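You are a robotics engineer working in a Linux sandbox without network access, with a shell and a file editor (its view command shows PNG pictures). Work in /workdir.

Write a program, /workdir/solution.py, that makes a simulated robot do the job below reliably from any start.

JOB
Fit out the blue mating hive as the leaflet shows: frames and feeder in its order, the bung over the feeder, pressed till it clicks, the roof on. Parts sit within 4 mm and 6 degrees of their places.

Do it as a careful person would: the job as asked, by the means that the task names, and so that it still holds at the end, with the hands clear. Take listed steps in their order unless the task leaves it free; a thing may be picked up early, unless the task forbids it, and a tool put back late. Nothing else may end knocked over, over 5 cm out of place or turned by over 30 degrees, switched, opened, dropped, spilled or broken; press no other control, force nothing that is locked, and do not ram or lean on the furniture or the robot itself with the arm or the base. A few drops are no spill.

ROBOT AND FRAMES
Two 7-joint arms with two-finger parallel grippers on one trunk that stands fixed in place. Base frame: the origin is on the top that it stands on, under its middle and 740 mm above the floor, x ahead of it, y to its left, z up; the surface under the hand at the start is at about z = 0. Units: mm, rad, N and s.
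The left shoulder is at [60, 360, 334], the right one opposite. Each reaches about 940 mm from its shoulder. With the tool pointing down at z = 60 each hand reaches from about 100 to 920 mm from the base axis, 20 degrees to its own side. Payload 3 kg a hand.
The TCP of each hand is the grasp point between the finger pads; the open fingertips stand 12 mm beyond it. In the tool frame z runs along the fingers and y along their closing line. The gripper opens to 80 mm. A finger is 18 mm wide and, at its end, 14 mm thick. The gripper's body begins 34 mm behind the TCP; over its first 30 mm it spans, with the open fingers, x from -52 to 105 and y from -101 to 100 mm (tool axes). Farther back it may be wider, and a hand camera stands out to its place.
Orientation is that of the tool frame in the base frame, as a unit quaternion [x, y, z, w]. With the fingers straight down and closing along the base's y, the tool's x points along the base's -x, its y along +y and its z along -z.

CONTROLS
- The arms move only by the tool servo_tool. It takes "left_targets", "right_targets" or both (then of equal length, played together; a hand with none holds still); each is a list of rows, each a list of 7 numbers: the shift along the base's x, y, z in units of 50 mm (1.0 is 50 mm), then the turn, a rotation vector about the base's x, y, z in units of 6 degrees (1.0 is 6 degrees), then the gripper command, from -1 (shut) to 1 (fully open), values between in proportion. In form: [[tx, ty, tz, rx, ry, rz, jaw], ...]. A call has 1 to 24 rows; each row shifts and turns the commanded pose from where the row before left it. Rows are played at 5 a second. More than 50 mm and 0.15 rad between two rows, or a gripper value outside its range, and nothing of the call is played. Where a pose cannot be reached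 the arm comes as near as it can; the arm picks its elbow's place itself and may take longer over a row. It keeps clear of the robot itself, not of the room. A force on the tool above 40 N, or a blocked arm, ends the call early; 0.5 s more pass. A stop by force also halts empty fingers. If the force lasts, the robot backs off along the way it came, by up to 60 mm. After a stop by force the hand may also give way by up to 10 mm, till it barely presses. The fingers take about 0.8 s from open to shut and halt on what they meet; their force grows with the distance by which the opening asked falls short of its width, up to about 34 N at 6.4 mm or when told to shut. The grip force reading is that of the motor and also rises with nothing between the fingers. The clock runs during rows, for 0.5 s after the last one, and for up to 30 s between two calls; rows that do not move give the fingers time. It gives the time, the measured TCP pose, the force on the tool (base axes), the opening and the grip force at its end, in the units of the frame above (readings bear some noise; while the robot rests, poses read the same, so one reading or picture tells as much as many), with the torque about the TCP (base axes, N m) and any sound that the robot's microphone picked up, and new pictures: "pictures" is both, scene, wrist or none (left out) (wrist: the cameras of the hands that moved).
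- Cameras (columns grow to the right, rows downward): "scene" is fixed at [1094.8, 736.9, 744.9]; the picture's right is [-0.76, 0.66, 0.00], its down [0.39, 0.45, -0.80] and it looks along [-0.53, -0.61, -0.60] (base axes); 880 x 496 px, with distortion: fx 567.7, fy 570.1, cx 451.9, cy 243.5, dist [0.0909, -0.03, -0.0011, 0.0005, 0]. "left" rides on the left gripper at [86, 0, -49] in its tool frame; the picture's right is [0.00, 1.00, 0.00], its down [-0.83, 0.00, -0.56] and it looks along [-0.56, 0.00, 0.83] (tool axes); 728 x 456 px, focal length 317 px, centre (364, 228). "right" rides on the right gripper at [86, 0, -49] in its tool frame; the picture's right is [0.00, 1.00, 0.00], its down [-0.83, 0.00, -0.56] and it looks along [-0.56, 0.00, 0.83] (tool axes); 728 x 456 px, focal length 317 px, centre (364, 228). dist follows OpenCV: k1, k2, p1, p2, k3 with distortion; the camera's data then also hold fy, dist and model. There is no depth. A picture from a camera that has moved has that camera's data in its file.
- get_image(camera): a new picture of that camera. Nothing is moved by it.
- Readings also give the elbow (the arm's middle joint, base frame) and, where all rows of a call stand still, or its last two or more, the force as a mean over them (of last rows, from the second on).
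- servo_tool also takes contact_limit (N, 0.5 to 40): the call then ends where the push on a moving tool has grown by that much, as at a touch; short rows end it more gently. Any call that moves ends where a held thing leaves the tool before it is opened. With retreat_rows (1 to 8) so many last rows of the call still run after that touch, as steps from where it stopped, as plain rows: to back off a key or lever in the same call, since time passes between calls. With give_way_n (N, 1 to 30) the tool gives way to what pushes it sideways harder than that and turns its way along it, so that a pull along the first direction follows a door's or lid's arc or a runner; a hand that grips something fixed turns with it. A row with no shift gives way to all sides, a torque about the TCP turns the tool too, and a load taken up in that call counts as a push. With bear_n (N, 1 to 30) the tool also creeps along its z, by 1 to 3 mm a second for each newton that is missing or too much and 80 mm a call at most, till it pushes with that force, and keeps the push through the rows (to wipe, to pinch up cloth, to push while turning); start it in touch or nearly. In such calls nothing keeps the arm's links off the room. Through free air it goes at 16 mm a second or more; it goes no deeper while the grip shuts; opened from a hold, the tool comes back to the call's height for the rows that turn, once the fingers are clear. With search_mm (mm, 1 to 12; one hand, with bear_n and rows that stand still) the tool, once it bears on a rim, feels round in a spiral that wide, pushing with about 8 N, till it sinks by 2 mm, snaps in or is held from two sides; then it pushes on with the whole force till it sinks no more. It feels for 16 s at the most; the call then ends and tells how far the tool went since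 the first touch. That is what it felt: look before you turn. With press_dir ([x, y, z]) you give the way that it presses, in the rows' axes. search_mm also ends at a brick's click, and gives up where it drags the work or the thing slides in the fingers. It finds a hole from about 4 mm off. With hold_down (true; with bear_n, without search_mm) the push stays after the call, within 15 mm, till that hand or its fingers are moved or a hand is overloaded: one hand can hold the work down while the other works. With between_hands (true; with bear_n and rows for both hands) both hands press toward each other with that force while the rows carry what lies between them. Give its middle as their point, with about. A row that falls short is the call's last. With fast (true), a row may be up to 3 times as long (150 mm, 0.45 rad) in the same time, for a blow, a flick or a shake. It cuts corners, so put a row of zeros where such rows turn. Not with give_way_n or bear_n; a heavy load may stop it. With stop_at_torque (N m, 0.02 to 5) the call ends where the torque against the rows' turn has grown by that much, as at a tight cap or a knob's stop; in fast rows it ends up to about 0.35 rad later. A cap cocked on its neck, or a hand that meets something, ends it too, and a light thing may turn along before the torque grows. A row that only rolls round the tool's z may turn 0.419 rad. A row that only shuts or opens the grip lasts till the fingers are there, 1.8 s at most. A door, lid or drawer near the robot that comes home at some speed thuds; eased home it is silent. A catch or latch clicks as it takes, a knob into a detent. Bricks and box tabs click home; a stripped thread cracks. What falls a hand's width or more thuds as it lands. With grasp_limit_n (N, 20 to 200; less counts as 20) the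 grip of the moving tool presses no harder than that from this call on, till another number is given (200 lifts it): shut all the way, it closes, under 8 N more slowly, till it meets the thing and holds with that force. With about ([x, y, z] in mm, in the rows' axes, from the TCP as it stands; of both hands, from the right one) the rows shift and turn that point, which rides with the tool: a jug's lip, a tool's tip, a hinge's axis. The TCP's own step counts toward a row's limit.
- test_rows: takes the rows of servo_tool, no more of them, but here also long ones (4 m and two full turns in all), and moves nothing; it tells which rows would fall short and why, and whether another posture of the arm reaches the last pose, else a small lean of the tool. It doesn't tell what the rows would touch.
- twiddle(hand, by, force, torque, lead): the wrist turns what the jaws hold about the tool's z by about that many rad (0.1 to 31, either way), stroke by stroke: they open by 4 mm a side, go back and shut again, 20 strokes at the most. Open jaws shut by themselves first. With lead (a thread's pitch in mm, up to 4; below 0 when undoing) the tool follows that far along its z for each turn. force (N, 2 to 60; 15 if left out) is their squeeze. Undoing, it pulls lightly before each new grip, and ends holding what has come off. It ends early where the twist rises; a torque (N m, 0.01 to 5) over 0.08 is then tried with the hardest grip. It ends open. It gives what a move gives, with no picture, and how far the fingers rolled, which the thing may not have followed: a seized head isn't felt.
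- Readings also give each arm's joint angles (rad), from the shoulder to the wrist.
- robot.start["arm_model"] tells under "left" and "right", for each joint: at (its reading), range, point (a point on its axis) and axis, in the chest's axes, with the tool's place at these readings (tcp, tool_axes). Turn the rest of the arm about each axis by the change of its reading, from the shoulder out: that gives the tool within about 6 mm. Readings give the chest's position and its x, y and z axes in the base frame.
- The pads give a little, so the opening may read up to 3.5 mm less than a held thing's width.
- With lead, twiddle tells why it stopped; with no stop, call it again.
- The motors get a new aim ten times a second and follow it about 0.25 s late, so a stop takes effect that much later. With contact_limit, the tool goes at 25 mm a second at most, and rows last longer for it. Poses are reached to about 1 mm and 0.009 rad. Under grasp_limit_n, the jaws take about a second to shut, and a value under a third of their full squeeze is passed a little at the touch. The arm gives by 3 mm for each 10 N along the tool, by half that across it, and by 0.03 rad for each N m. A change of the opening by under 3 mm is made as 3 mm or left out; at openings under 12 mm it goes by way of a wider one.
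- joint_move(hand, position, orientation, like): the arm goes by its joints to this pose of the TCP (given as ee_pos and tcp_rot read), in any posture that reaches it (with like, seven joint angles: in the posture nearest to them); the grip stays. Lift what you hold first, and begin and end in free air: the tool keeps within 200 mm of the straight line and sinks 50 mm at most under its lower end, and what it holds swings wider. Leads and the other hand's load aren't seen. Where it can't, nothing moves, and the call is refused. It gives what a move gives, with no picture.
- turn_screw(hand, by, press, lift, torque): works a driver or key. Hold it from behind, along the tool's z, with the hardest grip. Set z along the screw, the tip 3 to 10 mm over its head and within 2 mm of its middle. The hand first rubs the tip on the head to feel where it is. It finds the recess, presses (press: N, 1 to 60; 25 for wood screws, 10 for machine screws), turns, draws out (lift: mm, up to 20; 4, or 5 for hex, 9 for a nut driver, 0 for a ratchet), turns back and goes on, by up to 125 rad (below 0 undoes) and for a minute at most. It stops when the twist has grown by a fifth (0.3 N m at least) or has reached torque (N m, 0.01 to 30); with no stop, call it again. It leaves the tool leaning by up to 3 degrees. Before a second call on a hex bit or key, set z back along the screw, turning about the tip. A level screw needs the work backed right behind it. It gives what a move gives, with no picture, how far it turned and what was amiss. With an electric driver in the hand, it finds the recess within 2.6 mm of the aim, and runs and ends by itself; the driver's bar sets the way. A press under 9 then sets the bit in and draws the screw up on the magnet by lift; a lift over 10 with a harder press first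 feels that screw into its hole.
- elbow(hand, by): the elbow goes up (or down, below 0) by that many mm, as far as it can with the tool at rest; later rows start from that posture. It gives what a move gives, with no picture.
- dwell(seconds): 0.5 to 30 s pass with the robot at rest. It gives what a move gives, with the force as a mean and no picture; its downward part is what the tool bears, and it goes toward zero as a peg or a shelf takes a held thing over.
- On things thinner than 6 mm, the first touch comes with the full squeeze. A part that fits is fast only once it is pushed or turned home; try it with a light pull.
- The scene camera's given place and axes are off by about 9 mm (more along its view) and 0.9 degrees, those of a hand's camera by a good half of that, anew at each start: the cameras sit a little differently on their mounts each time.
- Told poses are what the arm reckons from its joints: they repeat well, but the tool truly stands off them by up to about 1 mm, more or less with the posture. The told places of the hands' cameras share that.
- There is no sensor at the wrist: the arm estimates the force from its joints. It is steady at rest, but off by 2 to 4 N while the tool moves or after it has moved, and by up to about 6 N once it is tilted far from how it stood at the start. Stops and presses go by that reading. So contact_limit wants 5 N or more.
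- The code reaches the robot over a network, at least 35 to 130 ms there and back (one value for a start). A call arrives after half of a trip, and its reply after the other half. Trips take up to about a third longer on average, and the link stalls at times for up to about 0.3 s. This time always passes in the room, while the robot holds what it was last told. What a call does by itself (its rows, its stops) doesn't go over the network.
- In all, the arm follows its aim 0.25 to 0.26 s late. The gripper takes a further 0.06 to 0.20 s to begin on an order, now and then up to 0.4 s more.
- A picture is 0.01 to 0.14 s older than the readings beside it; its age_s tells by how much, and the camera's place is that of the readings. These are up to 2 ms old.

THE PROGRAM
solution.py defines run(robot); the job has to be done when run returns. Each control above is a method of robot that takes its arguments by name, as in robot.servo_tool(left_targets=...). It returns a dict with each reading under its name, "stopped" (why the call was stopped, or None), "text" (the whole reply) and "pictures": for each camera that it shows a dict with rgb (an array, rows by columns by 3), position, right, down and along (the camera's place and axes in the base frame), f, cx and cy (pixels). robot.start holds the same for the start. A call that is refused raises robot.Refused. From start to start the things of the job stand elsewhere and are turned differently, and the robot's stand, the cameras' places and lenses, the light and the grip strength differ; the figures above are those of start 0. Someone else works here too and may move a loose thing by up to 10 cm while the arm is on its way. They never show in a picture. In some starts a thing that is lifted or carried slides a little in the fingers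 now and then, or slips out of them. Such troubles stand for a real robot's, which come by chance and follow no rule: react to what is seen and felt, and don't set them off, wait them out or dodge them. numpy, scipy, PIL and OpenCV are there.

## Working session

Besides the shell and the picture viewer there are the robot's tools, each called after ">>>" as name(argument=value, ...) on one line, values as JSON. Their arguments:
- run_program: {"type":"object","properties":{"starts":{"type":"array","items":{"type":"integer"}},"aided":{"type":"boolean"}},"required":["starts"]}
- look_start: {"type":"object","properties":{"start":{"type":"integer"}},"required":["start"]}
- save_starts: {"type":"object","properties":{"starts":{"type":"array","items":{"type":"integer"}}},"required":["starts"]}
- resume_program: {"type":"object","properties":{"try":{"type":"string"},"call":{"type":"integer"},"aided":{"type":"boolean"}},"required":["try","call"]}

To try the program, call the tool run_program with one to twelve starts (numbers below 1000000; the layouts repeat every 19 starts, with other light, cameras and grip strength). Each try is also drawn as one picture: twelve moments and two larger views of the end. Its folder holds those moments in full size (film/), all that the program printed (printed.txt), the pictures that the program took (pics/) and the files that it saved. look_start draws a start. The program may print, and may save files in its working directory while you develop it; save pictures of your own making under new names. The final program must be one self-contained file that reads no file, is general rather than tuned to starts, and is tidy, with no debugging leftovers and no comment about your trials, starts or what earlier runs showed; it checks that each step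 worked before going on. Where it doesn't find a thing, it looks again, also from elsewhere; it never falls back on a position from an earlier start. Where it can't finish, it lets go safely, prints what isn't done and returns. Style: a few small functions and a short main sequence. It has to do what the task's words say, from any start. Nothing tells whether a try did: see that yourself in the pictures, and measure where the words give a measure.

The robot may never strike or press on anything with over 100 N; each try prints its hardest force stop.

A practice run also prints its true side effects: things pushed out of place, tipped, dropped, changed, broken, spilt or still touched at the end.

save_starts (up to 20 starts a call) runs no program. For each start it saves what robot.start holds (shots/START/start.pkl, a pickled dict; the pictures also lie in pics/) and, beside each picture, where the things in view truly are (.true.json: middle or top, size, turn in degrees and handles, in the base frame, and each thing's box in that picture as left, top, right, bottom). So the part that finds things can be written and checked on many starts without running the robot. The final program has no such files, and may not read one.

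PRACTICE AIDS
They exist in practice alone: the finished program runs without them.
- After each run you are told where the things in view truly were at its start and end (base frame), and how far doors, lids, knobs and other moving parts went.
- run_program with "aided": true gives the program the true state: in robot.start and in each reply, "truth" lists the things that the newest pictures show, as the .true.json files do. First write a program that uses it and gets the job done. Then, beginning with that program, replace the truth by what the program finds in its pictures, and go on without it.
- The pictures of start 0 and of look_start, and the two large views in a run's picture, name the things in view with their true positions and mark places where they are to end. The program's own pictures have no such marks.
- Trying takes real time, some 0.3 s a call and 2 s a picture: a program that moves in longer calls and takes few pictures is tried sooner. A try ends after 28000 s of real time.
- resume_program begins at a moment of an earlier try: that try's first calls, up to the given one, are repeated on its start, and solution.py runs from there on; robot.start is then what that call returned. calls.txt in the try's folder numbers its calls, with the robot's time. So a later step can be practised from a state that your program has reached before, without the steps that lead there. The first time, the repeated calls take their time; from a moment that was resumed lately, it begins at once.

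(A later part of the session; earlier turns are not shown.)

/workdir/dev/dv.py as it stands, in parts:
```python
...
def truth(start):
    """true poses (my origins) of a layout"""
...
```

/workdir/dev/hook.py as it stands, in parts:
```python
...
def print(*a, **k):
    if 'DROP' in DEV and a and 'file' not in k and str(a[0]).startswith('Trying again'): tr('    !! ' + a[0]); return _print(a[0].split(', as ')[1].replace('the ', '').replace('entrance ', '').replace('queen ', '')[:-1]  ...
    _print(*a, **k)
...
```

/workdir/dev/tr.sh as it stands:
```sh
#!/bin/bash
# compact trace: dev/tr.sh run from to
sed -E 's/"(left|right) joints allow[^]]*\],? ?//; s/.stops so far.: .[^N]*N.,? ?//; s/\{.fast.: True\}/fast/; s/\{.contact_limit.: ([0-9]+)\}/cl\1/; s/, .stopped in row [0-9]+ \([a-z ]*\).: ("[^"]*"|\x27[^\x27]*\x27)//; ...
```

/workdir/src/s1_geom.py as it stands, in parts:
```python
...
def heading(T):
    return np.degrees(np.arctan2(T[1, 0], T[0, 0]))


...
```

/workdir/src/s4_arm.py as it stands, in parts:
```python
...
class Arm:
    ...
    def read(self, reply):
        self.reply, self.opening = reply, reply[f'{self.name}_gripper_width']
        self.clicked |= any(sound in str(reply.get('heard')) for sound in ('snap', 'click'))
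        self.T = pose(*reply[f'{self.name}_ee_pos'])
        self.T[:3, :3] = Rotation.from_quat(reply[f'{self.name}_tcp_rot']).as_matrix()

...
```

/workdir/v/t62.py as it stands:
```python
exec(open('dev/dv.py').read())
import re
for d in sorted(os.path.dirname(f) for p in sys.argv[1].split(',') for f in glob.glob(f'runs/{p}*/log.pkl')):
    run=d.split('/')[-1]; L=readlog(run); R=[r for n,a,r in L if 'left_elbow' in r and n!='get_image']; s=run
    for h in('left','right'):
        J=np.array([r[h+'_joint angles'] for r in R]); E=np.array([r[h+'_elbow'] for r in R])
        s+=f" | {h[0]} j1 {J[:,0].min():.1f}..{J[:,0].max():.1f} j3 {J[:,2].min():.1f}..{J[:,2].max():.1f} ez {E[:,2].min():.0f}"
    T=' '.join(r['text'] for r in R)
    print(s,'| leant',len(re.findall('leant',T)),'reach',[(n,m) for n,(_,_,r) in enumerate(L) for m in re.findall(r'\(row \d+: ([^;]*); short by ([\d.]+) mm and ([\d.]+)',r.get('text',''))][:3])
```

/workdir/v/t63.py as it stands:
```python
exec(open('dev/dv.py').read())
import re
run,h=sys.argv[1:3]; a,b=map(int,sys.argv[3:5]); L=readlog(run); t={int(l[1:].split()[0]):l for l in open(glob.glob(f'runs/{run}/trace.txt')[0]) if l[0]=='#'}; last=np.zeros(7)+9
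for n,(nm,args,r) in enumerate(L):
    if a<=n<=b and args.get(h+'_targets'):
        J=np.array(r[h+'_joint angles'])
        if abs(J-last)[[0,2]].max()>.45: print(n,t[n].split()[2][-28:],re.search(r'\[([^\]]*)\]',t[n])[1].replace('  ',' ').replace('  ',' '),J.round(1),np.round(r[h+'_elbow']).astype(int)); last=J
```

```bash
cd /workdir; export OMP_NUM_THREADS=1; python3 v/t62.py 017,018 | cut -c1-220; tail -30 solution.py; ls runs; cat dev/mock.py
```

```text
017_start67 | l j1 -0.4..1.2 j3 -0.8..0.6 ez 487 | r j1 -2.4..0.9 j3 -0.1..2.3 ez 448 | leant 0 reach []
017_start68 | l j1 -2.6..0.3 j3 -0.4..2.5 ez 391 | r j1 -0.8..0.6 j3 -0.3..0.9 ez 376 | leant 0 reach []
017_start69 | l j1 -2.9..0.2 j3 -0.3..2.2 ez 426 | r j1 -0.8..0.8 j3 -0.0..0.8 ez 535 | leant 0 reach []
017_start70 | l j1 -2.6..1.2 j3 -0.7..2.2 ez 426 | r j1 -2.5..0.9 j3 -0.1..2.4 ez 474 | leant 0 reach []
017_start71 | l j1 -2.5..1.3 j3 -0.9..2.5 ez 439 | r j1 -0.7..0.9 j3 -0.2..0.6 ez 493 | leant 0 reach []
017_start72 | l j1 -1.5..1.5 j3 -1.1..2.2 ez 430 | r j1 -2.5..0.6 j3 -0.5..2.5 ez 427 | leant 0 reach []
017_start73 | l j1 -0.9..0.7 j3 -0.4..1.7 ez 419 | r j1 -2.2..0.6 j3 -0.2..2.2 ez 404 | leant 0 reach []
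017_start74 | l j1 -2.5..0.5 j3 -0.3..2.5 ez 355 | r j1 -2.1..0.7 j3 -0.2..2.1 ez 419 | leant 0 reach []
017_start75 | l j1 -0.6..1.2 j3 -0.8..0.7 ez 436 | r j1 -2.5..0.6 j3 -0.5..2.3 ez 481 | leant 0 reach []
017_start76 | l j1 -2.5..0.5 j3 -0.4..2.4 ez 364 | r j1 -1.0..0.7 j3 -0.5..1.6 ez 464 | leant 0 reach []
017_start77 | l j1 -2.6..0.2 j3 -0.2..2.5 ez 419 | r j1 -2.5..0.8 j3 -0.1..2.5 ez 489 | leant 0 reach []
017_start78 | l j1 -2.6..0.2 j3 -0.4..2.5 ez 345 | r j1 -2.5..0.5 j3 -0.2..2.3 ez 371 | leant 0 reach []
018_start67 | l j1 -2.5..1.2 j3 -0.8..2.5 ez 394 | r j1 -0.7..0.9 j3 -0.5..0.6 ez 406 | leant 0 reach []
018_start69 | l j1 -2.5..0.2 j3 -0.3..2.4 ez 406 | r j1 -2.5..0.8 j3 -0.1..2.3 ez 492 | leant 0 reach []
018_start72 | l j1 -1.9..1.8 j3 -1.7..2.1 ez 431 | r j1 -2.6..0.8 j3 -0.5..2.9 ez 393 | leant 0 reach [(41, ('the arm would meet the other arm', '5.0', '0.105')), (61, ('the arm would meet the other arm', '3.0', '0.0'))]
018_start73 | l j1 -2.9..1.3 j3 -0.8..1.7 ez 392 | r j1 -1.9..2.9 j3 -1.9..1.8 ez 297 | leant 25 reach [(144, ('joint 1 at its end (1 is at the shoulder)', '6.0', '0.052')), (177, ('joint 1 at its end (1 is at the should
018_start74 | l j1 -2.5..0.3 j3 -0.3..2.3 ez 346 | r j1 -2.6..0.7 j3 -0.3..2.5 ez 413 | leant 0 reach []
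018_start78 | l j1 -2.6..0.7 j3 -0.4..2.3 ez 344 | r j1 -2.6..0.5 j3 -0.2..2.4 ez 331 | leant 0 reach [(210, ('the arm is stretched', '3.0', '0.017')), (211, ('the arm is stretched', '13.0', '0.122')), (232, ('the arm is
            return swept[:, 2].min() > 22 and kit.room(swept, part) > 16

        step, turn = (45, 8) if part else (60, 14)
        across = over([self.T, *self.line(self.T, goal, step, turn)], bisect(range(500), False, key=clear))
        self.follow([*self.line(self.T, across[0], step), *across, across[-1], *self.line(across[-1], goal, 35)],
                    fast=not part)


def finger_points(opening):
    return np.vstack([apply(pose(yaw=turn) @ pose(y=opening / 2), FINGERTIP.points) for turn in (0, 180)])

def run(robot):
    robot.start['pictures'] = {h: dict(position=[0, 0, 0], right=[1, 0, 0], down=[0, 1, 0], along=[0, 0, 1]) for h in ('left', 'right')}
    R, L = Arm(robot, 'right'), Arm(robot, 'left'); kit = Kit()
    def show(a, what):
        r = a.reply; print(what, 't%.1f' % r['time_s'], np.round(a.T[:3, 3]), np.round(tool_angles(a.T)), np.round(r[a.name + '_joint angles'], 1), np.round(r[a.name + '_elbow']), r['stopped'], [x[:160] for x in r['text'].splitlines() if not x.startswith(('left', 'right_', 'right j', 'chest', 'time_s', 'truth'))][:3])
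    def jm(a, T, like):
        try: a.read(robot.joint_move(hand=a.name, position=T[:3, 3].tolist(), orientation=Rotation.from_matrix(T[:3, :3]).as_quat().tolist(), like=like)); show(a, 'jm')
        except robot.Refused as e: print('refused', e)
    like = [0, 0, 0, 2.2, 0, 1, 0]
    home = lambda a: tool(320, 600 * a.side, 430, a.easy_yaw((320, 600 * a.side)))
    show(R, 'start'); jm(R, home(R), like)
    R.move(raised(R.T, -30)); show(R, 'down 30')
    R.travel(tool(236, 255, 316, 23), kit); show(R, 'across')
    jm(R, home(R), like)
    R.travel(tool(236, 255, 316, 23), kit); show(R, 'across')
    R.travel(home(R), kit); show(R, 'home')
    R.read(robot.elbow(hand='right', by=200)); show(R, 'elbow')
    jm(R, tool(480, -500, 430, 0), like)
    jm(R, home(R), like)
002_start5
003_start0
004_start0
005_start10
005_start13
005_start15
005_start2
005_start5
005_start9
006_start8
007_start0
007_start1
007_start6
007_start9
008_start0
008_start12
008_start18
008_start5
009_start19
009_start20
009_start21
009_start22
009_start23
009_start26
009_start31
009_start34
010_start38
010_start39
010_start40
010_start41
010_start42
010_start43
010_start44
010_start45
010_start46
010_start47
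010_start48
010_start49
011_start49
012_start49
013_start40
014_start43
015_start50
015_start51
015_start52
015_start53
015_start54
015_start55
015_start56
015_start57
015_start58
015_start59
015_start60
015_start61
016_start57
016_start62
016_start63
016_start64
016_start65
016_start66
017_start67
017_start68
017_start69
017_start70
017_start71
017_start72
017_start73
017_start74
017_start75
017_start76
017_start77
017_start78
018_start67
018_start69
018_start72
018_start73
018_start74
018_start78
019_start72
# kinematic mock of the robot, for logic checks only
exec(open('/workdir/dev/dv.py').read())
cv2.setNumThreads(1)
BLUE,WOOD,DARK,WHITE=(110,145,165),(195,135,70),(25,22,20),(235,222,195)
def model(n):
    if n=='hive':
        S=[(b,BLUE) for b in [box(-134,134,-78,-69.3,12,157),box(-134,134,69.3,78,12,157),box(-134,-124.8,-78,78,12,157),box(124.8,134,-78,78,12,157)]]
        S+=[(b,(85,115,130)) for b in [box(-133,133,-77.9,-58,12,138),box(-133,133,58,77.9,12,138),box(-133,-118,-77,77,12,149),box(118,133,-77,77,12,149)]]
        S+=[(box(x+9.5,x+26.5 if x<90 else 120,*sorted((58.1*e,69*e)),130,149),(100,130,150)) for x in range(-126,91,36) for e in (-1,1)]
        return S+[(box(-130,130,-70,70,12.5,20),(90,80,70)),(box(-76.2,76.2,-78.05,-77,20.2,29.5),DARK),(box(34.6,105.8,-78.05,-77,44,61.6),DARK),(box(28.4,112,-95.5,-78,38,44),WOOD)]
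    if n=='slide': return [(b,WHITE) for b in [prism(tongue(75.5,130,3.4,8),0,7.2),box(-40,40,-5,0,0,13),box(-6,6,-46,-5,0,21.5)]]
    if n=='block': return [(b,(180,62,44)) for b in [prism(tongue(35,19,2.6,3),9.5,13),prism(tongue(35,16.6,2.6,1),9.5,16),box(-35,10,0,18.5,0,9.5),box(26,35,0,18.5,0,9.5),box(-38.8,38.8,-4,0,9.5,20),box(-6,6,-28.8,-4,0,17.8)]]
    if n in('yellow','brown','green'):
        c=dict(yellow=(235,195,80),brown=(90,56,38),green=(75,130,60))[n]; t=11.8 if n=='green' else 8
        return [(box(-9,9,-67,67,-10,0),c),(box(-t,t,-53,53,-94,-11.5 if t>8 else -10),tuple(.6*np.array(c)))]+[(box(-5.35,5.35,-19.8,19.8,-5,.05),(5,15,5))]*(t>8)
    if n=='crown':
        ring=[prism([a[:2],b[:2],d[:2],c[:2]],0,8) for (a,b),(c,d) in zip(loop(circle(90,13),0),loop(circle(90,25),0))]
        return [(b,WOOD) for b in ring+[box(*xs,-68.5,68.5,0,8) for xs in ((-124,-43),(-29,76),(104,124))]+[box(-124,124,*ys,0,8) for ys in ((-68.5,-17.5),(17.5,68.5))]]+[(box(11.3,25.8,-34,34,8,28),(170,112,58))]
    if n=='cage': return [(b,(225,105,35)) for b in [box(-6.5,6.5,-17,17,0,52.5),box(-11,11,-22,22,52.5,55.4),box(-6.2,6.2,-16,16,55.4,72)]]
    if n=='bung': return [(cone(8,20,17,17),(85,52,33)),(cone(20,22,17,15.7),(85,52,33)),(cone(0,8,11,12.5),(150,95,50))]
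    if n=='stand': return [(b+[40,0,0],c) for b,c in [(box(-35,35,-24,24,0,66),(180,112,55)),(box(-120,40,-28,28,10,18),(150,95,48)),(box(-135,135,-190,35,0,10),(85,82,62)),(box(-17.5,17.5,-7,7,65,66.05),DARK)]]
    if n=='roof': return [(prism([(-92,22),(92,22),(92,24),(0,57),(-92,24)],-146,146,YZ),(135,118,92)),(box(-60,60,-7.7,7.7,54,78),WOOD),(box(-140,140,-86,86,0,22),BLUE)]
    if n=='rack': return [(box(-142,102,55,71,-116,-10),(160,100,50)),(box(-142,102,-71,-55,-116,-10),(160,100,50))]
    if n=='leaflet': return [(prism([(-96,0),(96,0),(70,265)],-210,210,YZ),WHITE)]
    if n=='mat': return [(box(-140,140,-80,80,0,10),(85,82,62))]
    if n=='finger': return [(box(-9,9,0,14,-3,12),(30,28,26)),(prism([(0,-3),(14,-3),(29,-30),(4,-30)],-11,11,YZ),(170,160,150))]
class Obj:
    def __init__(s,n,T):
        s.n,s.T,s.host=n,T,None; s.solids=[(b.reshape(-1,3),np.unique(ConvexHull(b.reshape(-1,3)).equations.round(6),axis=0),np.array(c,np.float32)) for b,c in model(n)]
    def depth(s,P):
        L=apply(inv(s.T),P).T; return max(-(p[:,:3]@L+p[:,3:]).max(0).min() for _,p,_ in s.solids)
U,Vv=np.meshgrid((np.arange(728)-363.5)/317,(np.arange(456)-227.5)/317); RAY=np.dstack([U,Vv,np.ones_like(U)]).astype(np.float32)
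def render(objs,eye,rng):
    d=RAY@eye[2,:3].astype(np.float32); Z=np.where(d<-1e-3,-eye[2,3]/np.minimum(d,-1e-3),1e5).astype(np.float32); im=np.empty((456,728,3),np.float32); im[:]=(170,122,68)
    for o in objs:
        E=inv(o.T)@eye
        for c,p,col in o.solids:
            q=apply(inv(E),c)
            if (q[:,2]<5).all(): continue
            if (q[:,2]<5).any(): a,b=np.array([0,0]),np.array([728,456])
            else:
                px=q[:,:2]/q[:,2:]*317+(363.5,227.5); a=np.maximum(px.min(0)-1,0).astype(int); b=np.minimum(px.max(0)+2,(728,456)).astype(int)
            if (b<=a).any(): continue
            sl=np.s_[a[1]:b[1],a[0]:b[0]]; R=RAY[sl]; n=(p[:,:3]@E[:3,:3]).astype(np.float32); off=(p[:,:3]@E[:3,3]+p[:,3]).astype(np.float32)
            ent=np.zeros(R.shape[:2],np.float32); lv=np.full(R.shape[:2],1e9,np.float32); face=np.zeros(R.shape[:2],np.int8)
            for k in range(len(p)):
                s=R[0,:,0]*n[k,0]+(R[:,0,1]*n[k,1]+n[k,2]+1e-9)[:,None]; s[s==0]=1e-9; t=-off[k]/s
                m=(s<0)&(t>ent); ent[m]=t[m]; face[m]=k; lv=np.where(s>0,np.minimum(lv,t),lv)
            m=(ent<lv)&(ent<Z[sl])&(ent>1); N=p[:,:3]@o.T[:3,:3].T; sh=(.68+.32*N@[.25,.35,.9]).astype(np.float32)
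            Z[sl][m]=ent[m]; im[sl][m]=col*sh[face[m]][:,None]
    return (cv2.GaussianBlur(im,(0,0),.8)+rng.normal(0,1.5,im.shape).astype(np.float32)).clip(0,255).astype(np.uint8)
HANDLE=dict(hive=((0,68,125),20),slide=((0,-30,12),12),block=((0,-19,10),12),yellow=((0,0,-4),18),brown=((0,0,-4),18),green=((0,0,-4),18),crown=((18.5,0,20),14.5),cage=((0,0,65),12.4),bung=((0,0,16),34),roof=((0,0,68),15.5))
class Mock:
    class Refused(Exception): pass
    def __init__(s,start,hook=None):
        s.rng=np.random.default_rng(start); d=pickle.load(open(f'/workdir/shots/{start%19}/start.pkl','rb')); s.t=0; s.calls=0; s.pics=0; s.hook=hook; s.notes=[]
        s.objs=[Obj(n,T) for n,T in truth(start)]; s.by={o.n:o for o in s.objs}
        s.objs+=[Obj('rack',s.by['green'].T.copy()),Obj('mat',pose(595,s.by['slide'].T[1,3]+90,0,90)),Obj('mat',s.by['crown'].T@pose(-30,10,-10))]; s.objs+=[Obj('leaflet',pose(219,s.by['stand'].T[1,3]-45,0,90))]; s.fing=[Obj('finger',np.eye(4)) for _ in range(2)]
        s.A={}
        for h,side in (('left',1),('right',-1)):
            s.A[h]=dict(side=side,cmd=tool(*d[h+'_ee_pos']),T=tool(*d[h+'_ee_pos']),w=80.,load=None,yaw=0.,mount=CAMERA@twist(s.rng.normal(0,1,6)*[3,3,8,.35,.35,.35]))
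        s.start=s.reply(None); s.start['pictures']={h:s.picture(h,False) for h in s.A}
    def note(s,*a):
        t=' '.join(map(str,a))
        if not s.notes or s.notes[-1]!=t: s.notes.append(t); print('   MOCK t=%.0f'%s.t,t)
    def picture(s,h,draw=True):
        a=s.A[h]; E=a['T']@CAMERA
        for f,turn in zip(s.fing,(0,180)): f.T=a['T']@pose(yaw=turn)@pose(y=a['w']/2)
        s.last=render(s.objs+s.fing,a['T']@a['mount'],s.rng) if draw else None
        return dict(rgb=s.last,position=E[:3,3],right=E[:3,0],down=E[:3,1],along=E[:3,2],f=317.,cx=364.,cy=228.)
    def get_image(s,camera): s.t+=.1; s.pics+=1; return dict(pictures={camera:s.picture(camera)})
    def reply(s,stopped,text=''):
        r=dict(stopped=stopped,text=text,time_s=s.t,heard=text or None)
        for h,a in s.A.items():
            b=np.degrees(np.arctan2(a['T'][1,3]-360*a['side'],a['T'][0,3]-60))
            r.update({h+'_ee_pos':a['T'][:3,3].round(1),h+'_tcp_rot':Rotation.from_matrix(a['T'][:3,:3]).as_quat().round(3),h+'_gripper_width':a['w']-(.5 if a['load'] else 0),h+'_force':[0,0,0],h+'_ft_torque':[0,0,0],h+'_grip_force':0,h+'_joint angles':[0]*6+[a['side']*np.radians(a['yaw']-b)]})
        return r
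    def moveobj(s,o,T):
        D=T@inv(o.T); o.T=T
        for q in s.objs:
            if q.host is o: s.moveobj(q,D@q.T)
    def seats(s,o):
        H,C=s.by['hive'],s.by['crown']
        if o.n in('yellow','brown','green'): return H,[pose(x,0,150,y) for x in range(-90,91,36) for y in (0,180)]
        return dict(slide=(H,[pose(0,-78,21.3)]),block=(H,[pose(70.2,-78,44.8)]),crown=(H,[pose(z=150)]),cage=(C,[pose(-36,0,-44.5,y) for y in (0,180)]),bung=(C,[pose(90)]),roof=(H,[pose(z=146,yaw=y) for y in (0,180)]),hive=(H,[]))[o.n]
    def release(s,o):
        H,S=s.seats(o)
        for seat in S:
            e=untwist(inv(H.T@seat)@o.T)
            if norm(e[:3])<17 and (norm(e[3:])<6 or o.n=='bung'):
                s.note('seat',o.n,seat[0,3],e.round(1)); o.host=H; o.T=H.T@seat@pose(y=min(0,e[1]) if o.n in('slide','block') else 0); return
        z=FLOOR[o.n] if o.n not in('yellow','brown','green','bung','cage') else o.T[2,3]
        if o.n=='block' and s.by['crown'].depth(apply(o.T,[[0,0,0]])*[1,1,0]+[0,0,14])>0: z=18
        s.note('down',o.n,o.T[:3,3].round(0),round(heading(o.T)),'drop %.1f'%(o.T[2,3]-z)); s.moveobj(o,pose(*o.T[:2,3],z,heading(o.T)))
    def servo_tool(s,left_targets=None,right_targets=None,fast=False,contact_limit=None,bear_n=None,search_mm=None,**kw):
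        h='left' if left_targets else 'right'; a=s.A[h]; rows=left_targets or right_targets; s.calls+=1; s.t+=.6; assert len(rows)<=24; json.dumps(rows); stopped=None
        for r in rows:
            r=np.array(r); k=3 if fast else 1; assert norm(r[:3])<=k and norm(r[3:6])*6<=8.59*k and abs(r[6])<=1,r
            T=a['cmd'].copy(); T[:3,3]+=r[:3]*50; T[:3,:3]=twist(np.r_[0,0,0,r[3:6]*6])[:3,:3]@T[:3,:3]; a['cmd']=T
            s.t+=max(.2,norm(r[:3])*2 if contact_limit else 0); old=a['T']
            if norm(r[:6])>1e-6: a['T']=T@twist(s.rng.normal(0,1,6)*[.15,.15,.15,.05,.05,.05])
            a['yaw']+=wrap(tool_angles(T)[0]-a['yaw']); sh=np.array([60,360*a['side'],334]); rel=a['side']*(a['yaw']-np.degrees(np.arctan2(T[1,3]-sh[1],T[0,3]-60)))
            x,y,z=apply(inv(T),sh); span=np.hypot(np.hypot(x,y)-88,z+207)
            if not -209<rel<119: s.note('!!wrist',h,round(rel,-1))
            if not 180<span<715: s.note('!!reach',h,round(span,-1))
            if norm(T[:3,3]-s.A['left' if h=='right' else 'right']['T'][:3,3])<330: s.note('!!arms near')
            if a['load']:
                o=a['load']; s.moveobj(o,a['T']@a['grip']); P=apply(o.T,SH[o.n].points); H,S=s.seats(o)
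                for q in s.objs:
                    if q is not o and q.host is not o and q.depth(P)>2.5 and not any(norm(apply(inv(H.T@seat),o.T[:3,3])[[0,2] if o.n in('slide','block') else [0,1]])<3 for seat in S) and not(q.n=='stand' and o.n=='cage'): s.note('!!load hits',o.n,q.n)
            w=(r[6]+1)*40
            if abs(w-a['w'])>.5 and (w>a['w'] or not a['load']):
                if norm(r[:6])<1e-6: s.t+=.5
                if a['load']: o=a['load']; a['load']=None; s.release(o)
                elif w<a['w']:
                    for o in s.objs:
                        if o.n in HANDLE:
                            c,wd=HANDLE[o.n]; p=apply(inv(a['T'])@o.T,c)
                            if abs(p[0])<15 and abs(p[1])<(a['w']-wd)/2+.1 and -6<p[2]<14 and w<wd:
                                G=inv(a['T'])@o.T; ax=G[:3,1 if o.n in('hive','roof') else 0]; ax=ax*np.sign(ax[1])
                                F=pose(*p)@(twist(np.r_[0,0,0,np.degrees(np.cross(ax,[0,1,0]))]) if o.n!='bung' else np.eye(4))@pose(*-p)
                                a['grip']=pose(y=-p[1])@F@G; a['load']=o; o.host=None; w=wd; s.note('grip',h,o.n,p.round(1),tool_angles(T).round(0)); break
                a['w']=w
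            P=np.vstack([apply(a['T'],np.vstack([HAND.points,finger_points(a['w'])])),Arm.wrist(type('A',(),dict(shoulder=sh)),a['T'])])
            if P[:,2].min()<3: s.note('!!table')
            for q in s.objs:
                if q is not a['load'] and (dq:=q.depth(P))>0:
                    if q.n in('slide','block') and q.host and a['w']<1:
                        while q.depth(P)>0 and apply(inv(q.host.T),q.T[:3,3])[1]<-78: q.T=q.T@pose(y=.2)
                    elif dq>.7: s.note('!!hand hits',q.n)
            if s.hook and (stopped:=s.hook(s,a)): break
        return s.reply(stopped,'a click' if bear_n and bear_n>20 else '')
    def dwell(s,seconds): s.t+=seconds; return s.reply(None)
if __name__=='__main__':
    for st in map(int,sys.argv[1:]):
        print('== start',st); m=Mock(st); t=time.time(); run(m)
        print('END',st,'sim %.0f calls %d pics %d real %.0f'%(m.t,m.calls,m.pics,time.time()-t),'seated',sum(o.host is not None for o in m.objs),'warn',sum('!!' in n for n in m.notes)); cv2.imwrite('/workdir/v/mock.png',m.last[...,::-1])
```

```bash
cd /workdir; W=170 dev/tr.sh 018_start72 20 75; python3 v/t63.py 018_start72 right 0 80; python3 v/t63.py 018_start72 left 0 80; cat runs/019_start72/printed.txt | cut -c1-150
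```

```text
#20 t60 survey>calibrate>travel l12 fast [241.8 239.1 315.9 29.1 -0.2 0.3] F [-0.5 0.6 0.5] w 80 
#21 survey>calibrate PIC left
#22 t63 survey>calibrate>travel l14 fast [324.3 281 335.7 -60.2 24.8 0] F [0.7 -0.6 -0.7] w 80 
#23 survey>calibrate PIC left
#24 t67 survey>calibrate>travel l14 fast [419.1 343.2 307.2 -150.4 -4.7 -0.1] F [-0.4 0.2 0.9] w 80 
#25 survey>calibrate PIC left
 put calibrate hive body [322.7 287.4 0 -18.1 0 0] mark 0.00
 put find stand [549.9 -47 -0.7 -3.1 0 -0.1] mark 0.89
 put find feeder [383.8 582.2 116.4 94.2 -0.3 0.1] mark 0.87
 put find floor slide [587 130.4 9.2 -0.8 -0.2 0] mark 0.97
 put find entrance block [672.9 334.3 10.1 7.2 0.2 0] mark 0.74
 put find yellow frame [377.8 661.6 116.9 94.3 -0.6 0.1] mark 0.92
 put find brown frame [381.4 621.7 116.8 94.3 -0.4 0.2] mark 0.90
 put find brown frame [391.7 462.2 116.2 94.2 -0.4 0.1] mark 0.88
#26 t89 survey>find>look_again>look_down>travel l19 fast [409.5 615.5 276.2 -0.1 30 0.2] F [0.2 -0.8 -0.2] w 80 
#27 survey>find>look_again>look_down PIC left
 put find yellow frame [390.1 501.7 116.8 94.3 0.2 0.1] mark 0.94
#28 t92 survey>find>look_again>look_down>travel l6 fast [407.5 656.4 275.3 -0.4 29.7 -0.4] F [0.1 -1.2 0.8] w 80 
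#29 survey>find>look_again>look_down PIC left
 put find yellow frame [387.3 541.6 116.9 94.2 0.2 0.1] mark 0.89
 put find crown board [543.2 637.2 10.1 94.1 -0.2 0] mark 0.91
 put find queen cage [650.9 -30.8 11 175.6 0.4 -0.1] mark 0.87
 put find bung [499.7 -42.9 21.6 -0.5 0 -0.1] mark 0.81
 put find roof [524.6 -256.1 11.4 119.4 -0.3 -0.1] mark 0.95
=== 0 floor slide from call 29
#30 t105 clear_front>look_down>travel l14 fast [463.7 141.5 365.9 0.3 30.4 0] F [0.7 -0.9 0.5] w 80 
#31 clear_front>look_down PIC left
#32 t108 clear_front>look_down>travel l10 fast [463.8 411.4 365.2 0.1 29.9 0.3] F [1.4 -1.1 -0.7] w 80 
#33 clear_front>look_down PIC left
#34 t118 clear_front>shift>take>use>park>travel l10 fast [319.9 600 430.6 -2.5 -0.1 -0.1] F [-0.6 0.7 0.7] w 80 
#35 t124 clear_front>shift>take>travel r22 fast [344 352.4 187.8 -18.2 -0.1 -0.3] F [0.1 -1.6 0.2] w 49.9 
#36 clear_front>shift>take>confirm PIC right
 put confirm hive body [323 286.5 -0.8 -18.2 -0.2 -0.3] mark 0.93
#37 t126 clear_front>shift>take>move r2 [343.7 351.6 162 -18.2 0 0.5] F [1.7 -1.2 1.4] w 49.9 
#38 t128 clear_front>shift>take>feel r8 cl9 [343.9 351.7 127.4 -18.3 -0.5 0.1] F [2.8 -0.4 1.9] w 49.9 
#39 t129 clear_front>shift>take>fingers r1 [343.8 351.7 127.3 -18.3 -0.4 -0.1] F [2.3 -0.1 1.8] w 20 
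#40 t130 clear_front>shift>take r3 [343.4 352.4 150.9 -18.3 -0.5 0.4] F [0.3 -0.3 -7.7] w 20 
#41 t135 clear_front>shift>set_down>travel r19 [330 314 151.8 29.9 0.4 -0.1] F [1.7 1.9 -7.5] w 20 
 !! Trying again, as the right arm was held up.
#42 t140 put_back>set_down>travel r12 [344.5 351.9 152.6 -17.7 -1.1 -0.5] F [0.5 0.2 -8.9] w 20 
#43 t142 put_back>set_down>feel r11 cl7 [342.7 352.2 127.7 -18.3 0 -0.5] F [0.8 0.1 -6.7] w 20 
#44 t144 put_back>set_down>let_go>release>fingers r1 [342.6 351.3 125.9 -18.4 -0.1 -0.2] F [1.9 0.3 1.4] w 49.9 
#45 t146 put_back>set_down>let_go>move r4 [342.5 351.3 196.4 -18.3 -0.1 -0.2] F [1.4 -0.8 1.9] w 49.9 
#46 t151 refresh>look_down>use>park>travel r22 fast [320.4 -600.4 429 2.3 0 0.1] F [0.8 -1.5 0.2] w 49.9 
#47 t155 refresh>look_down>travel l11 fast [336.4 290.7 335.6 0 30.1 -0.1] F [0.8 -1.1 -0.7] w 80 
#48 refresh>look_down PIC left
 put refresh hive body [321.3 288.3 0 -18.3 0 0] mark 0.98
#49 t158 track_down>look_down>travel l11 fast [606.3 134.2 294.7 0.1 29.8 0.3] F [0.2 -0.6 0.8] w 80 
#50 track_down>look_down PIC left
#51 t163 track_down>look_again>look_down>travel l7 fast [607.3 24 276.4 0 30.3 0] F [1.5 -1 1.7] w 80 
#52 track_down>look_again>look_down PIC left
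 put track_down floor slide [586.6 129.9 10.1 -0.9 0 -0.3] mark 0.81
#53 t176 clear_front>look_down>travel l9 fast [463.5 142.2 365.1 -0.1 30 -0.3] F [0.7 -0.9 0.2] w 80 
#54 clear_front>look_down PIC left
#55 t178 clear_front>look_down>travel l10 fast [464.2 413.3 365.6 0.2 29.8 0.2] F [1.1 -0.9 -1.3] w 80 
#56 clear_front>look_down PIC left
#57 t190 clear_front>shift>take>use>park>travel l10 fast [319.9 599.2 430.6 -2.3 0.1 0] F [0.5 1 0.4] w 80 
#58 t196 clear_front>shift>take>travel r22 fast [342.7 353.5 187.7 -18.3 0.1 -0.4] F [1.6 -0.3 1] w 49.9 
#59 clear_front>shift>take>confirm PIC right
 put confirm hive body [321.2 287.6 -0.7 -18.5 -0.1 -0.2] mark 0.93
#60 t197 clear_front>shift>take>move r2 [343.2 352.8 162.2 -18.2 0.1 0.2] F [-0.7 -1.3 0.1] w 49.9 
#61 t199 clear_front>shift>take>feel r8 cl9 [343.4 351.9 152 -18.5 0 -0.1] F [1 -2.2 1.5] w 49.9 
#62 t200 clear_front>shift>take>move r3 [342.5 352.5 202.5 -18.5 0 -0.1] F [0.7 0.2 -0.5] w 49.9 
 !! Trying again, as something is in the way of the hive body.
#63 t206 refresh>look_down>use>park>travel r22 fast [320.8 -599.4 429.8 2.3 0 0.3] F [0.7 1.1 0.3] w 49.9 
#64 t209 refresh>look_down>travel l11 fast [336.8 292.3 335.8 0 29.8 -0.1] F [-0.4 0.5 0.8] w 80 
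#65 refresh>look_down PIC left
 put refresh hive body [321.3 288.1 0.1 -18.3 0 0] mark 0.98
#66 t213 track_down>look_down>travel l11 fast [606.5 134.1 295.8 0.2 30.3 0.2] F [0.4 -1.4 1] w 80 
#67 track_down>look_down PIC left
#68 t218 track_down>look_again>look_down>travel l7 fast [606.3 24 275.7 0 29.9 -0.1] F [0.4 -1 1.2] w 80 
#69 track_down>look_again>look_down PIC left
 put track_down floor slide [586.3 130.2 10 -0.7 0 -0.4] mark 0.77
#70 t234 clear_front>look_down>travel l9 fast [464.2 142.3 364.7 0 29.9 -0.1] F [0.7 -0.3 0.8] w 80 
#71 clear_front>look_down PIC left
#72 t237 clear_front>look_down>travel l10 fast [463.1 412.4 366.3 0.1 30.1 0.3] F [0.2 -0.9 0.8] w 80 
#73 clear_front>look_down PIC left
#74 t250 clear_front>shift>take>use>park>travel l10 fast [319.9 600.1 429.2 -2.4 0 0.1] F [0.8 0.9 0.1] w 80 
#75 t257 clear_front>shift>take>travel r22 fast [342.9 352.5 188.2 -18.6 -0.1 0] F [0.5 -1.6 -0.5] w 49.9 
1 survey>travel  521.7 -232.4 452.3 0.1 30.0 -0.1 [ 0.3  0.1 -0.1  1.6  0.1  2.   0.2] [ 169 -335  641]
5 in>look_down>use>park>travel  319.3 -599.8 430.0 2.1 0.0 -0.0 [-0.  -0.8 -0.5  2.4 -0.4  1.4 -0.4] [-114 -396  608]
13 survey>calibrate>travel 235.8 255.5 315.9 23.4 -0.2 0.3 [ 0.5  0.4  0.9  1.7 -0.4  1.2  1.1] [ 182 -216  600]
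19 ey>calibrate>use>park>travel  319.7 -599.2 430.7 2.7 0.1 -0.2 [-2.4  1.3  2.3  2.3 -0.8  1.9  0.1] [-120 -598  466]
35 lear_front>shift>take>travel 344.0 352.4 187.8 -18.2 -0.1 -0.3 [-1.6 -1.   2.5  1.1  0.6  1.2  1.3] [109 -60 454]
46 sh>look_down>use>park>travel  320.4 -600.4 429.0 2.3 -0.0 0.1 [-2.3  1.4  2.3  2.3 -0.9  2.   0.2] [-100 -628  430]
58 lear_front>shift>take>travel 342.7 353.5 187.7 -18.3 0.1 -0.4 [-1.6 -1.   2.5  1.1  0.5  1.2  1.3] [113 -62 455]
63 sh>look_down>use>park>travel  320.8 -599.4 429.8 2.3 -0.0 0.3 [-2.3  1.5  2.3  2.3 -0.9  2.   0.2] [ -98 -630  428]
75 lear_front>shift>take>travel 342.9 352.5 188.2 -18.6 -0.1 0.0 [ 0.8  1.   0.7  1.1 -0.6  1.2  1.8] [ 234 -111  453]
3 survey>travel 521.2 338.3 452.9 0.0 29.9 0.1 [-0.3  0.1  0.4  1.7  0.   2.   0.1] [157 361 646]
12 ey>calibrate>use>park>travel 319.7 600.2 430.1 -2.1 -0.0 -0.2 [-0.6 -0.7 -0.1  2.4 -0.1  1.4 -0.7] [-54 298 634]
20 survey>calibrate>travel 241.8 239.1 315.9 29.1 -0.2 0.3 [-0.2 -1.5  0.7  2.9  0.6  1.6  0.4] [-227  238  431]
24 survey>calibrate>travel  419.1 343.2 307.2 -150.4 -4.7 -0.1 [ 0.2 -0.5 -0.2  2.6 -0.   1.1 -2.5] [-23 391 648]
26 >look_again>look_down>travel 409.5 615.5 276.2 -0.1 30.0 0.2 [-0.6 -0.   0.   2.2 -0.3  1.4 -0.4] [130 400 651]
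30 clear_front>look_down>travel 463.7 141.5 365.9 0.3 30.4 -0.0 [-0.1  0.   0.5  1.9  0.2  1.7  0.4] [142 328 649]
34 t>shift>take>use>park>travel 319.9 600.0 430.6 -2.5 -0.1 -0.1 [-0.6 -0.7 -0.1  2.4 -0.1  1.4 -0.7] [-56 301 633]
47 refresh>look_down>travel 336.4 290.7 335.6 -0.0 30.1 -0.1 [-0.3 -0.5  0.5  2.5  0.2  1.7 -0. ] [-19 294 644]
57 t>shift>take>use>park>travel 319.9 599.2 430.6 -2.3 0.1 -0.0 [-0.7 -0.7 -0.1  2.4 -0.   1.4 -0.7] [-43 285 635]
64 refresh>look_down>travel 336.8 292.3 335.8 -0.0 29.8 -0.1 [-0.5 -0.6  0.6  2.5  0.3  1.7 -0.1] [-21 271 638]
68 >look_again>look_down>travel 606.3 24.0 275.7 -0.0 29.9 -0.1 [ 0.   0.8  0.7  1.2 -0.2  1.7  0.7] [328 302 512]
72 clear_front>look_down>travel 463.1 412.4 366.3 0.1 30.1 0.3 [-0.6 -0.1  0.5  2.1 -0.   1.7 -0.1] [108 346 657]
start t33.4 [ 320. -599.  431.] [ 2. -0.  0.] [-2.4  1.3  2.3  2.3 -0.8  1.9  0.1] [-120. -598.  467.] None []
jm t39.1 [ 320. -600.  429.] [ 2.  0. -0.] [-0.5 -0.7 -0.2  2.4 -0.1  1.4 -0.7] [ -64. -311.  632.] None []
down 30 t40.3 [ 320. -600.  400.] [2. 0. 0.] [-0.5 -0.7 -0.2  2.5 -0.1  1.3 -0.7] [ -64. -312.  633.] None []
across t45.0 [235. 255. 316.] [23. -0. -0.] [-0.8 -0.7  1.8  1.7  0.7  1.3  0.5] [ -30. -142.  560.] None []
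jm t49.1 [ 320. -600.  430.] [ 2. -0.  0.] [-0.5 -0.7 -0.2  2.4 -0.1  1.4 -0.7] [ -66. -313.  632.] None []
across t53.9 [236. 255. 315.] [23.  0.  0.] [-0.8 -0.8  1.8  1.7  0.8  1.3  0.4] [ -37. -138.  553.] None []
home t58.5 [ 320. -600.  429.] [2. 0. 0.] [-0.5 -0.7 -0.2  2.4 -0.1  1.4 -0.6] [ -68. -316.  631.] None []
elbow t59.4 [ 320. -600.  429.] [ 2.  0. -0.] [-0.5 -0.7 -0.2  2.4 -0.1  1.4 -0.6] [ -68. -316.  631.] None ['right hand out of reach, approached as f
jm t60.8 [ 480. -499.  430.] [0. 0. 0.] [-0.3 -0.4 -0.   2.2  0.   1.3 -0.3] [  25. -348.  658.] None []
jm t62.2 [ 320. -600.  430.] [ 2. -0.  0.] [-0.5 -0.7 -0.2  2.4 -0.1  1.4 -0.7] [ -64. -312.  632.] None []
```

View /workdir/shots/15/pics/000_scene.png

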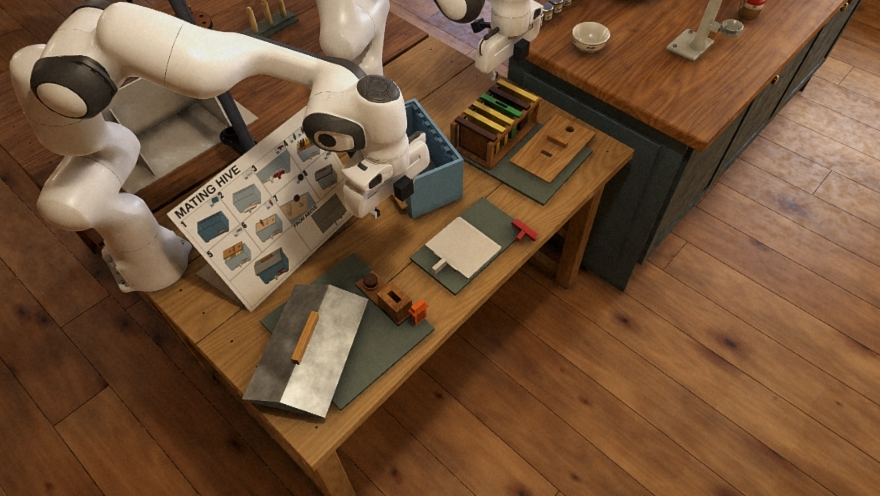

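```bash
cd /workdir; python3 - <<'E'
exec(open('dev/dv.py').read())
for l in range(19):
    T=truth(l); d={}
    for n,P in T: d.setdefault(n,P)
    print(l,' '.join(f"{n}({d[n][0,3]:.0f},{d[n][1,3]:.0f},{heading(d[n]):.0f})" for n in ('hive','slide','block','green','crown','stand','cage','roof') if n in d))
E
cat runs/018_start72/printed.txt | cut -c1-900 | head; cat runs/018_start73/printed.txt | cut -c1-900
```

```text
0 hive(401,-4,90) slide(570,-37,-97) block(620,120,1) green(425,334,98) crown(601,441,90) stand(538,-191,0) cage(628,-197,-175) roof(536,-438,-76)
1 hive(383,190,92) slide(587,124,-6) block(605,309,84) green(391,553,87) crown(570,524,87) stand(523,-24,6) cage(632,-1,-128) roof(571,-252,139)
2 hive(407,-93,90) slide(613,-187,2) block(607,-1,92) green(393,247,92) crown(602,291,98) stand(536,-337,6) cage(649,-331,85) roof(494,-543,94)
3 hive(392,215,90) slide(594,181,-175) block(597,287,90) green(392,541,108) crown(569,578,108) stand(507,-35,11) cage(621,-26,69) roof(527,-187,-169)
4 hive(374,235,88) slide(679,169,107) block(600,312,92) green(390,541,91) crown(546,569,-87) stand(489,-48,4) cage(598,-153,-56) roof(444,-260,94)
5 hive(307,268,179) slide(573,127,-10) block(649,297,-157) green(401,544,90) crown(603,520,96) stand(528,-51,3) cage(568,-49,93) roof(526,-203,-177)
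6 hive(403,247,88) slide(609,91,2) block(630,299,-12) green(394,589,95) crown(575,585,95) stand(539,-33,5) cage(579,-30,95) roof(596,-260,128)
7 hive(380,218,91) slide(661,134,96) block(675,274,-124) green(417,533,101) crown(598,547,101) stand(536,-70,-10) cage(638,-107,-90) roof(519,-253,-24)
8 hive(362,250,92) slide(570,151,-3) block(646,332,83) green(353,632,84) crown(530,592,84) stand(501,-3,2) cage(604,15,36) roof(487,-213,122)
9 hive(388,240,86) slide(594,143,-176) block(643,260,160) green(419,551,89) crown(598,528,89) stand(483,-67,10) cage(613,-69,-14) roof(557,-217,-172)
10 hive(387,236,88) slide(615,86,3) block(605,272,93) green(413,558,91) crown(593,542,91) stand(507,-28,3) cage(627,-17,17) roof(594,-216,-85)
11 hive(395,12,91) slide(616,-97,1) block(612,89,91) green(402,378,75) crown(571,313,75) stand(523,-241,1) cage(644,-215,-75) roof(474,-453,-78)
12 hive(395,231,89) slide(600,114,0) block(600,300,90) green(444,544,90) crown(624,523,90) stand(546,-4,-2) cage(662,17,-134) roof(567,-197,94)
13 hive(380,241,89) slide(584,79,-5) block(600,264,85) green(314,651,70) crown(514,592,-114) stand(508,-54,0) cage(641,-28,16) roof(546,-259,82)
14 hive(386,238,91) slide(615,129,7) block(593,313,97) green(394,560,100) crown(575,571,100) stand(530,9,-2) cage(643,21,85) roof(507,-225,-109)
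15 hive(323,288,-18) slide(587,129,-1) block(674,333,7) green(384,581,94) crown(544,636,94) stand(549,-48,-3) cage(651,-33,175) roof(525,-257,-61)
16 hive(388,-12,93) slide(590,-83,-4) block(604,102,86) green(388,362,97) crown(591,372,89) stand(543,-240,-6) cage(583,-245,84) roof(517,-391,174)
17 hive(384,-21,93) slide(615,-98,2) block(609,88,92) green(403,395,84) crown(603,400,78) stand(527,-260,1) cage(641,-244,-159) roof(521,-411,-179)
18 hive(329,268,169) slide(574,133,-83) block(561,278,-107) green(405,574,101) crown(585,590,101) stand(509,-38,2) cage(549,-37,92) roof(564,-202,176)
right arm was held up; something is in way of hive body; 0@393 block slipped out; ok
block slipped out; OK
1@543 8@574 cage slipped out; cage is not to be seen; cage cannot be taken; cage cannot be taken; cage cannot be taken; cage cannot be taken; cage cannot be taken; something is in way of cage; FAILED the queen cage would not go into its place
9@1356 bung slipped out; fingers missed bung; fingers missed bung; bung cannot be taken; bung is not to be seen; bung is not to be seen; bung is not to be seen; bung is not to be seen; bung is not to be seen; FAILED the bung would not go into its place
10@4848 
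block slipped out; 0@241 block slipped out; right arm was held up; right arm was held up; block slipped out; right arm was held up; block slipped out; right arm was held up; FAILED the entrance block would not go into its place
1@747 8@779 cage slipped out; cage cannot be taken; cage cannot be taken; cage cannot be taken; cage cannot be taken; cage cannot be taken; cage cannot be taken; cage cannot be taken; cage cannot be taken; FAILED the queen cage would not go into its place
9@1110 bung is not to be seen; bung is not to be seen; bung is not to be seen; bung is not to be seen; bung is not to be seen; left arm was held up; left arm was held up; bung is not to be seen; bung is not to be seen; FAILED the bung would not go into its place
10@2660 
```

```bash
cd /workdir; grep -n "press" runs/018_start67/trace.txt | cut -c1-200 | head -20; grep -h "press" runs/017_start7[0-3]/trace.txt | cut -c1-190; python3 v/t58.py 018_start67,018_start69,018_start72,018_start73,018_start74,018_start78 block,cage,bung 200 | cut -c1-170 | head -120
```

```text
477:#302 t948 press r8 {'bear_n': 30, 'press_dir': [0, 0, -1]} [380.8 326.4 172.4 120.1 -13.6  -0.1] F [ -6.2 -10.1  27.0] w 32.4 {'heard': 'snap'}
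478:#303 t950 press>let_go>release>fingers r1  [381.0 326.0 172.3 120.1 -13.6  -0.1] F [-0.3 -0.8  0.2] w 52.3 
479:#304 t952 press>let_go>move r4  [382.0 323.5 226.3 119.9 -13.2   0.2] F [-0.1 -0.6  0.0] w 52.3 
#229 t397 press l8 {'bear_n': 30, 'press_dir': [0, 0, -1]} [377.2 331.8 171.3 -29.7   0.2  -0.2] F [-3.8  1.2 27.2] w 32.7 {'heard': 'snap'}
#230 t399 press>let_go>release>fingers l1  [377.0 331.8 171.2 -29.7   0.2  -0.2] F [ 0.8  0.7 -0.1] w 51.7 
#231 t400 press>let_go>move l4  [375.8 332.3 231.7 -29.7   0.7   0.0] F [-0.8 -0.1  0.3] w 51.7 
#232 t399 press l8 {'bear_n': 30, 'press_dir': [0, 0, -1]} [ 380.7  327.4  171.1 -148.2    0.4    0.1] F [-7.2  1.1 30.1] w 32.7 {'heard': 'snap'}
#233 t401 press>let_go>release>fingers l1  [ 380.8  327.4  171.0 -148.2    0.4    0.1] F [-1.2 -0.8  0.9] w 51.7 
#234 t402 press>let_go>move l4  [ 378.5  327.6  231.7 -148.2    0.4    0.1] F [-2.1 -0.4  1.8] w 51.7 
#266 t460 press l8 {'bear_n': 30, 'press_dir': [0, 0, -1]} [373.2 342.6 171.5   0.3  -0.3  -0.0] F [-9.9 -2.6 30.2] w 32.5 {'heard': 'snap'}
#267 t462 press>let_go>release>fingers l1  [373.0 342.6 171.4   0.3  -0.3   0.1] F [0.9 1.4 1.5] w 51.6 
#268 t463 press>let_go>move l4  [371.5 342.6 231.8   0.5   0.0  -0.2] F [-0.6  0.4  0.6] w 51.6 
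#232 t423 press l8 {'bear_n': 30, 'press_dir': [0, 0, -1]} [382.9  77.2 170.7 -57.5  -0.1   0.2] F [ 0.9 -0.1 -0.6] w 32.9 {'stopped': 'stopped in row 8 (left hand): the force on the tool pa
#233 t424 press>let_go>release>fingers l1  [382.9  77.3 170.7 -57.5  -0.2   0.1] F [ 0.8 -0.7 -2.3] w 51.9 
#234 t425 press>let_go>move l4  [383.2  77.4 240.5 -57.4  -0.3   0.2] F [ 0.3 -0.1 -2.3] w 51.9 Traceback (most recent call last):
  File "/workdir/v/t58.py", line 7, in <module>
    for i in map(int,sys.argv[2].split(',')):
             ~~~^^^^^^^^^^^^^^^^^^^^^^^^^^^^
ValueError: invalid literal for int() with base 10: 'block'
```

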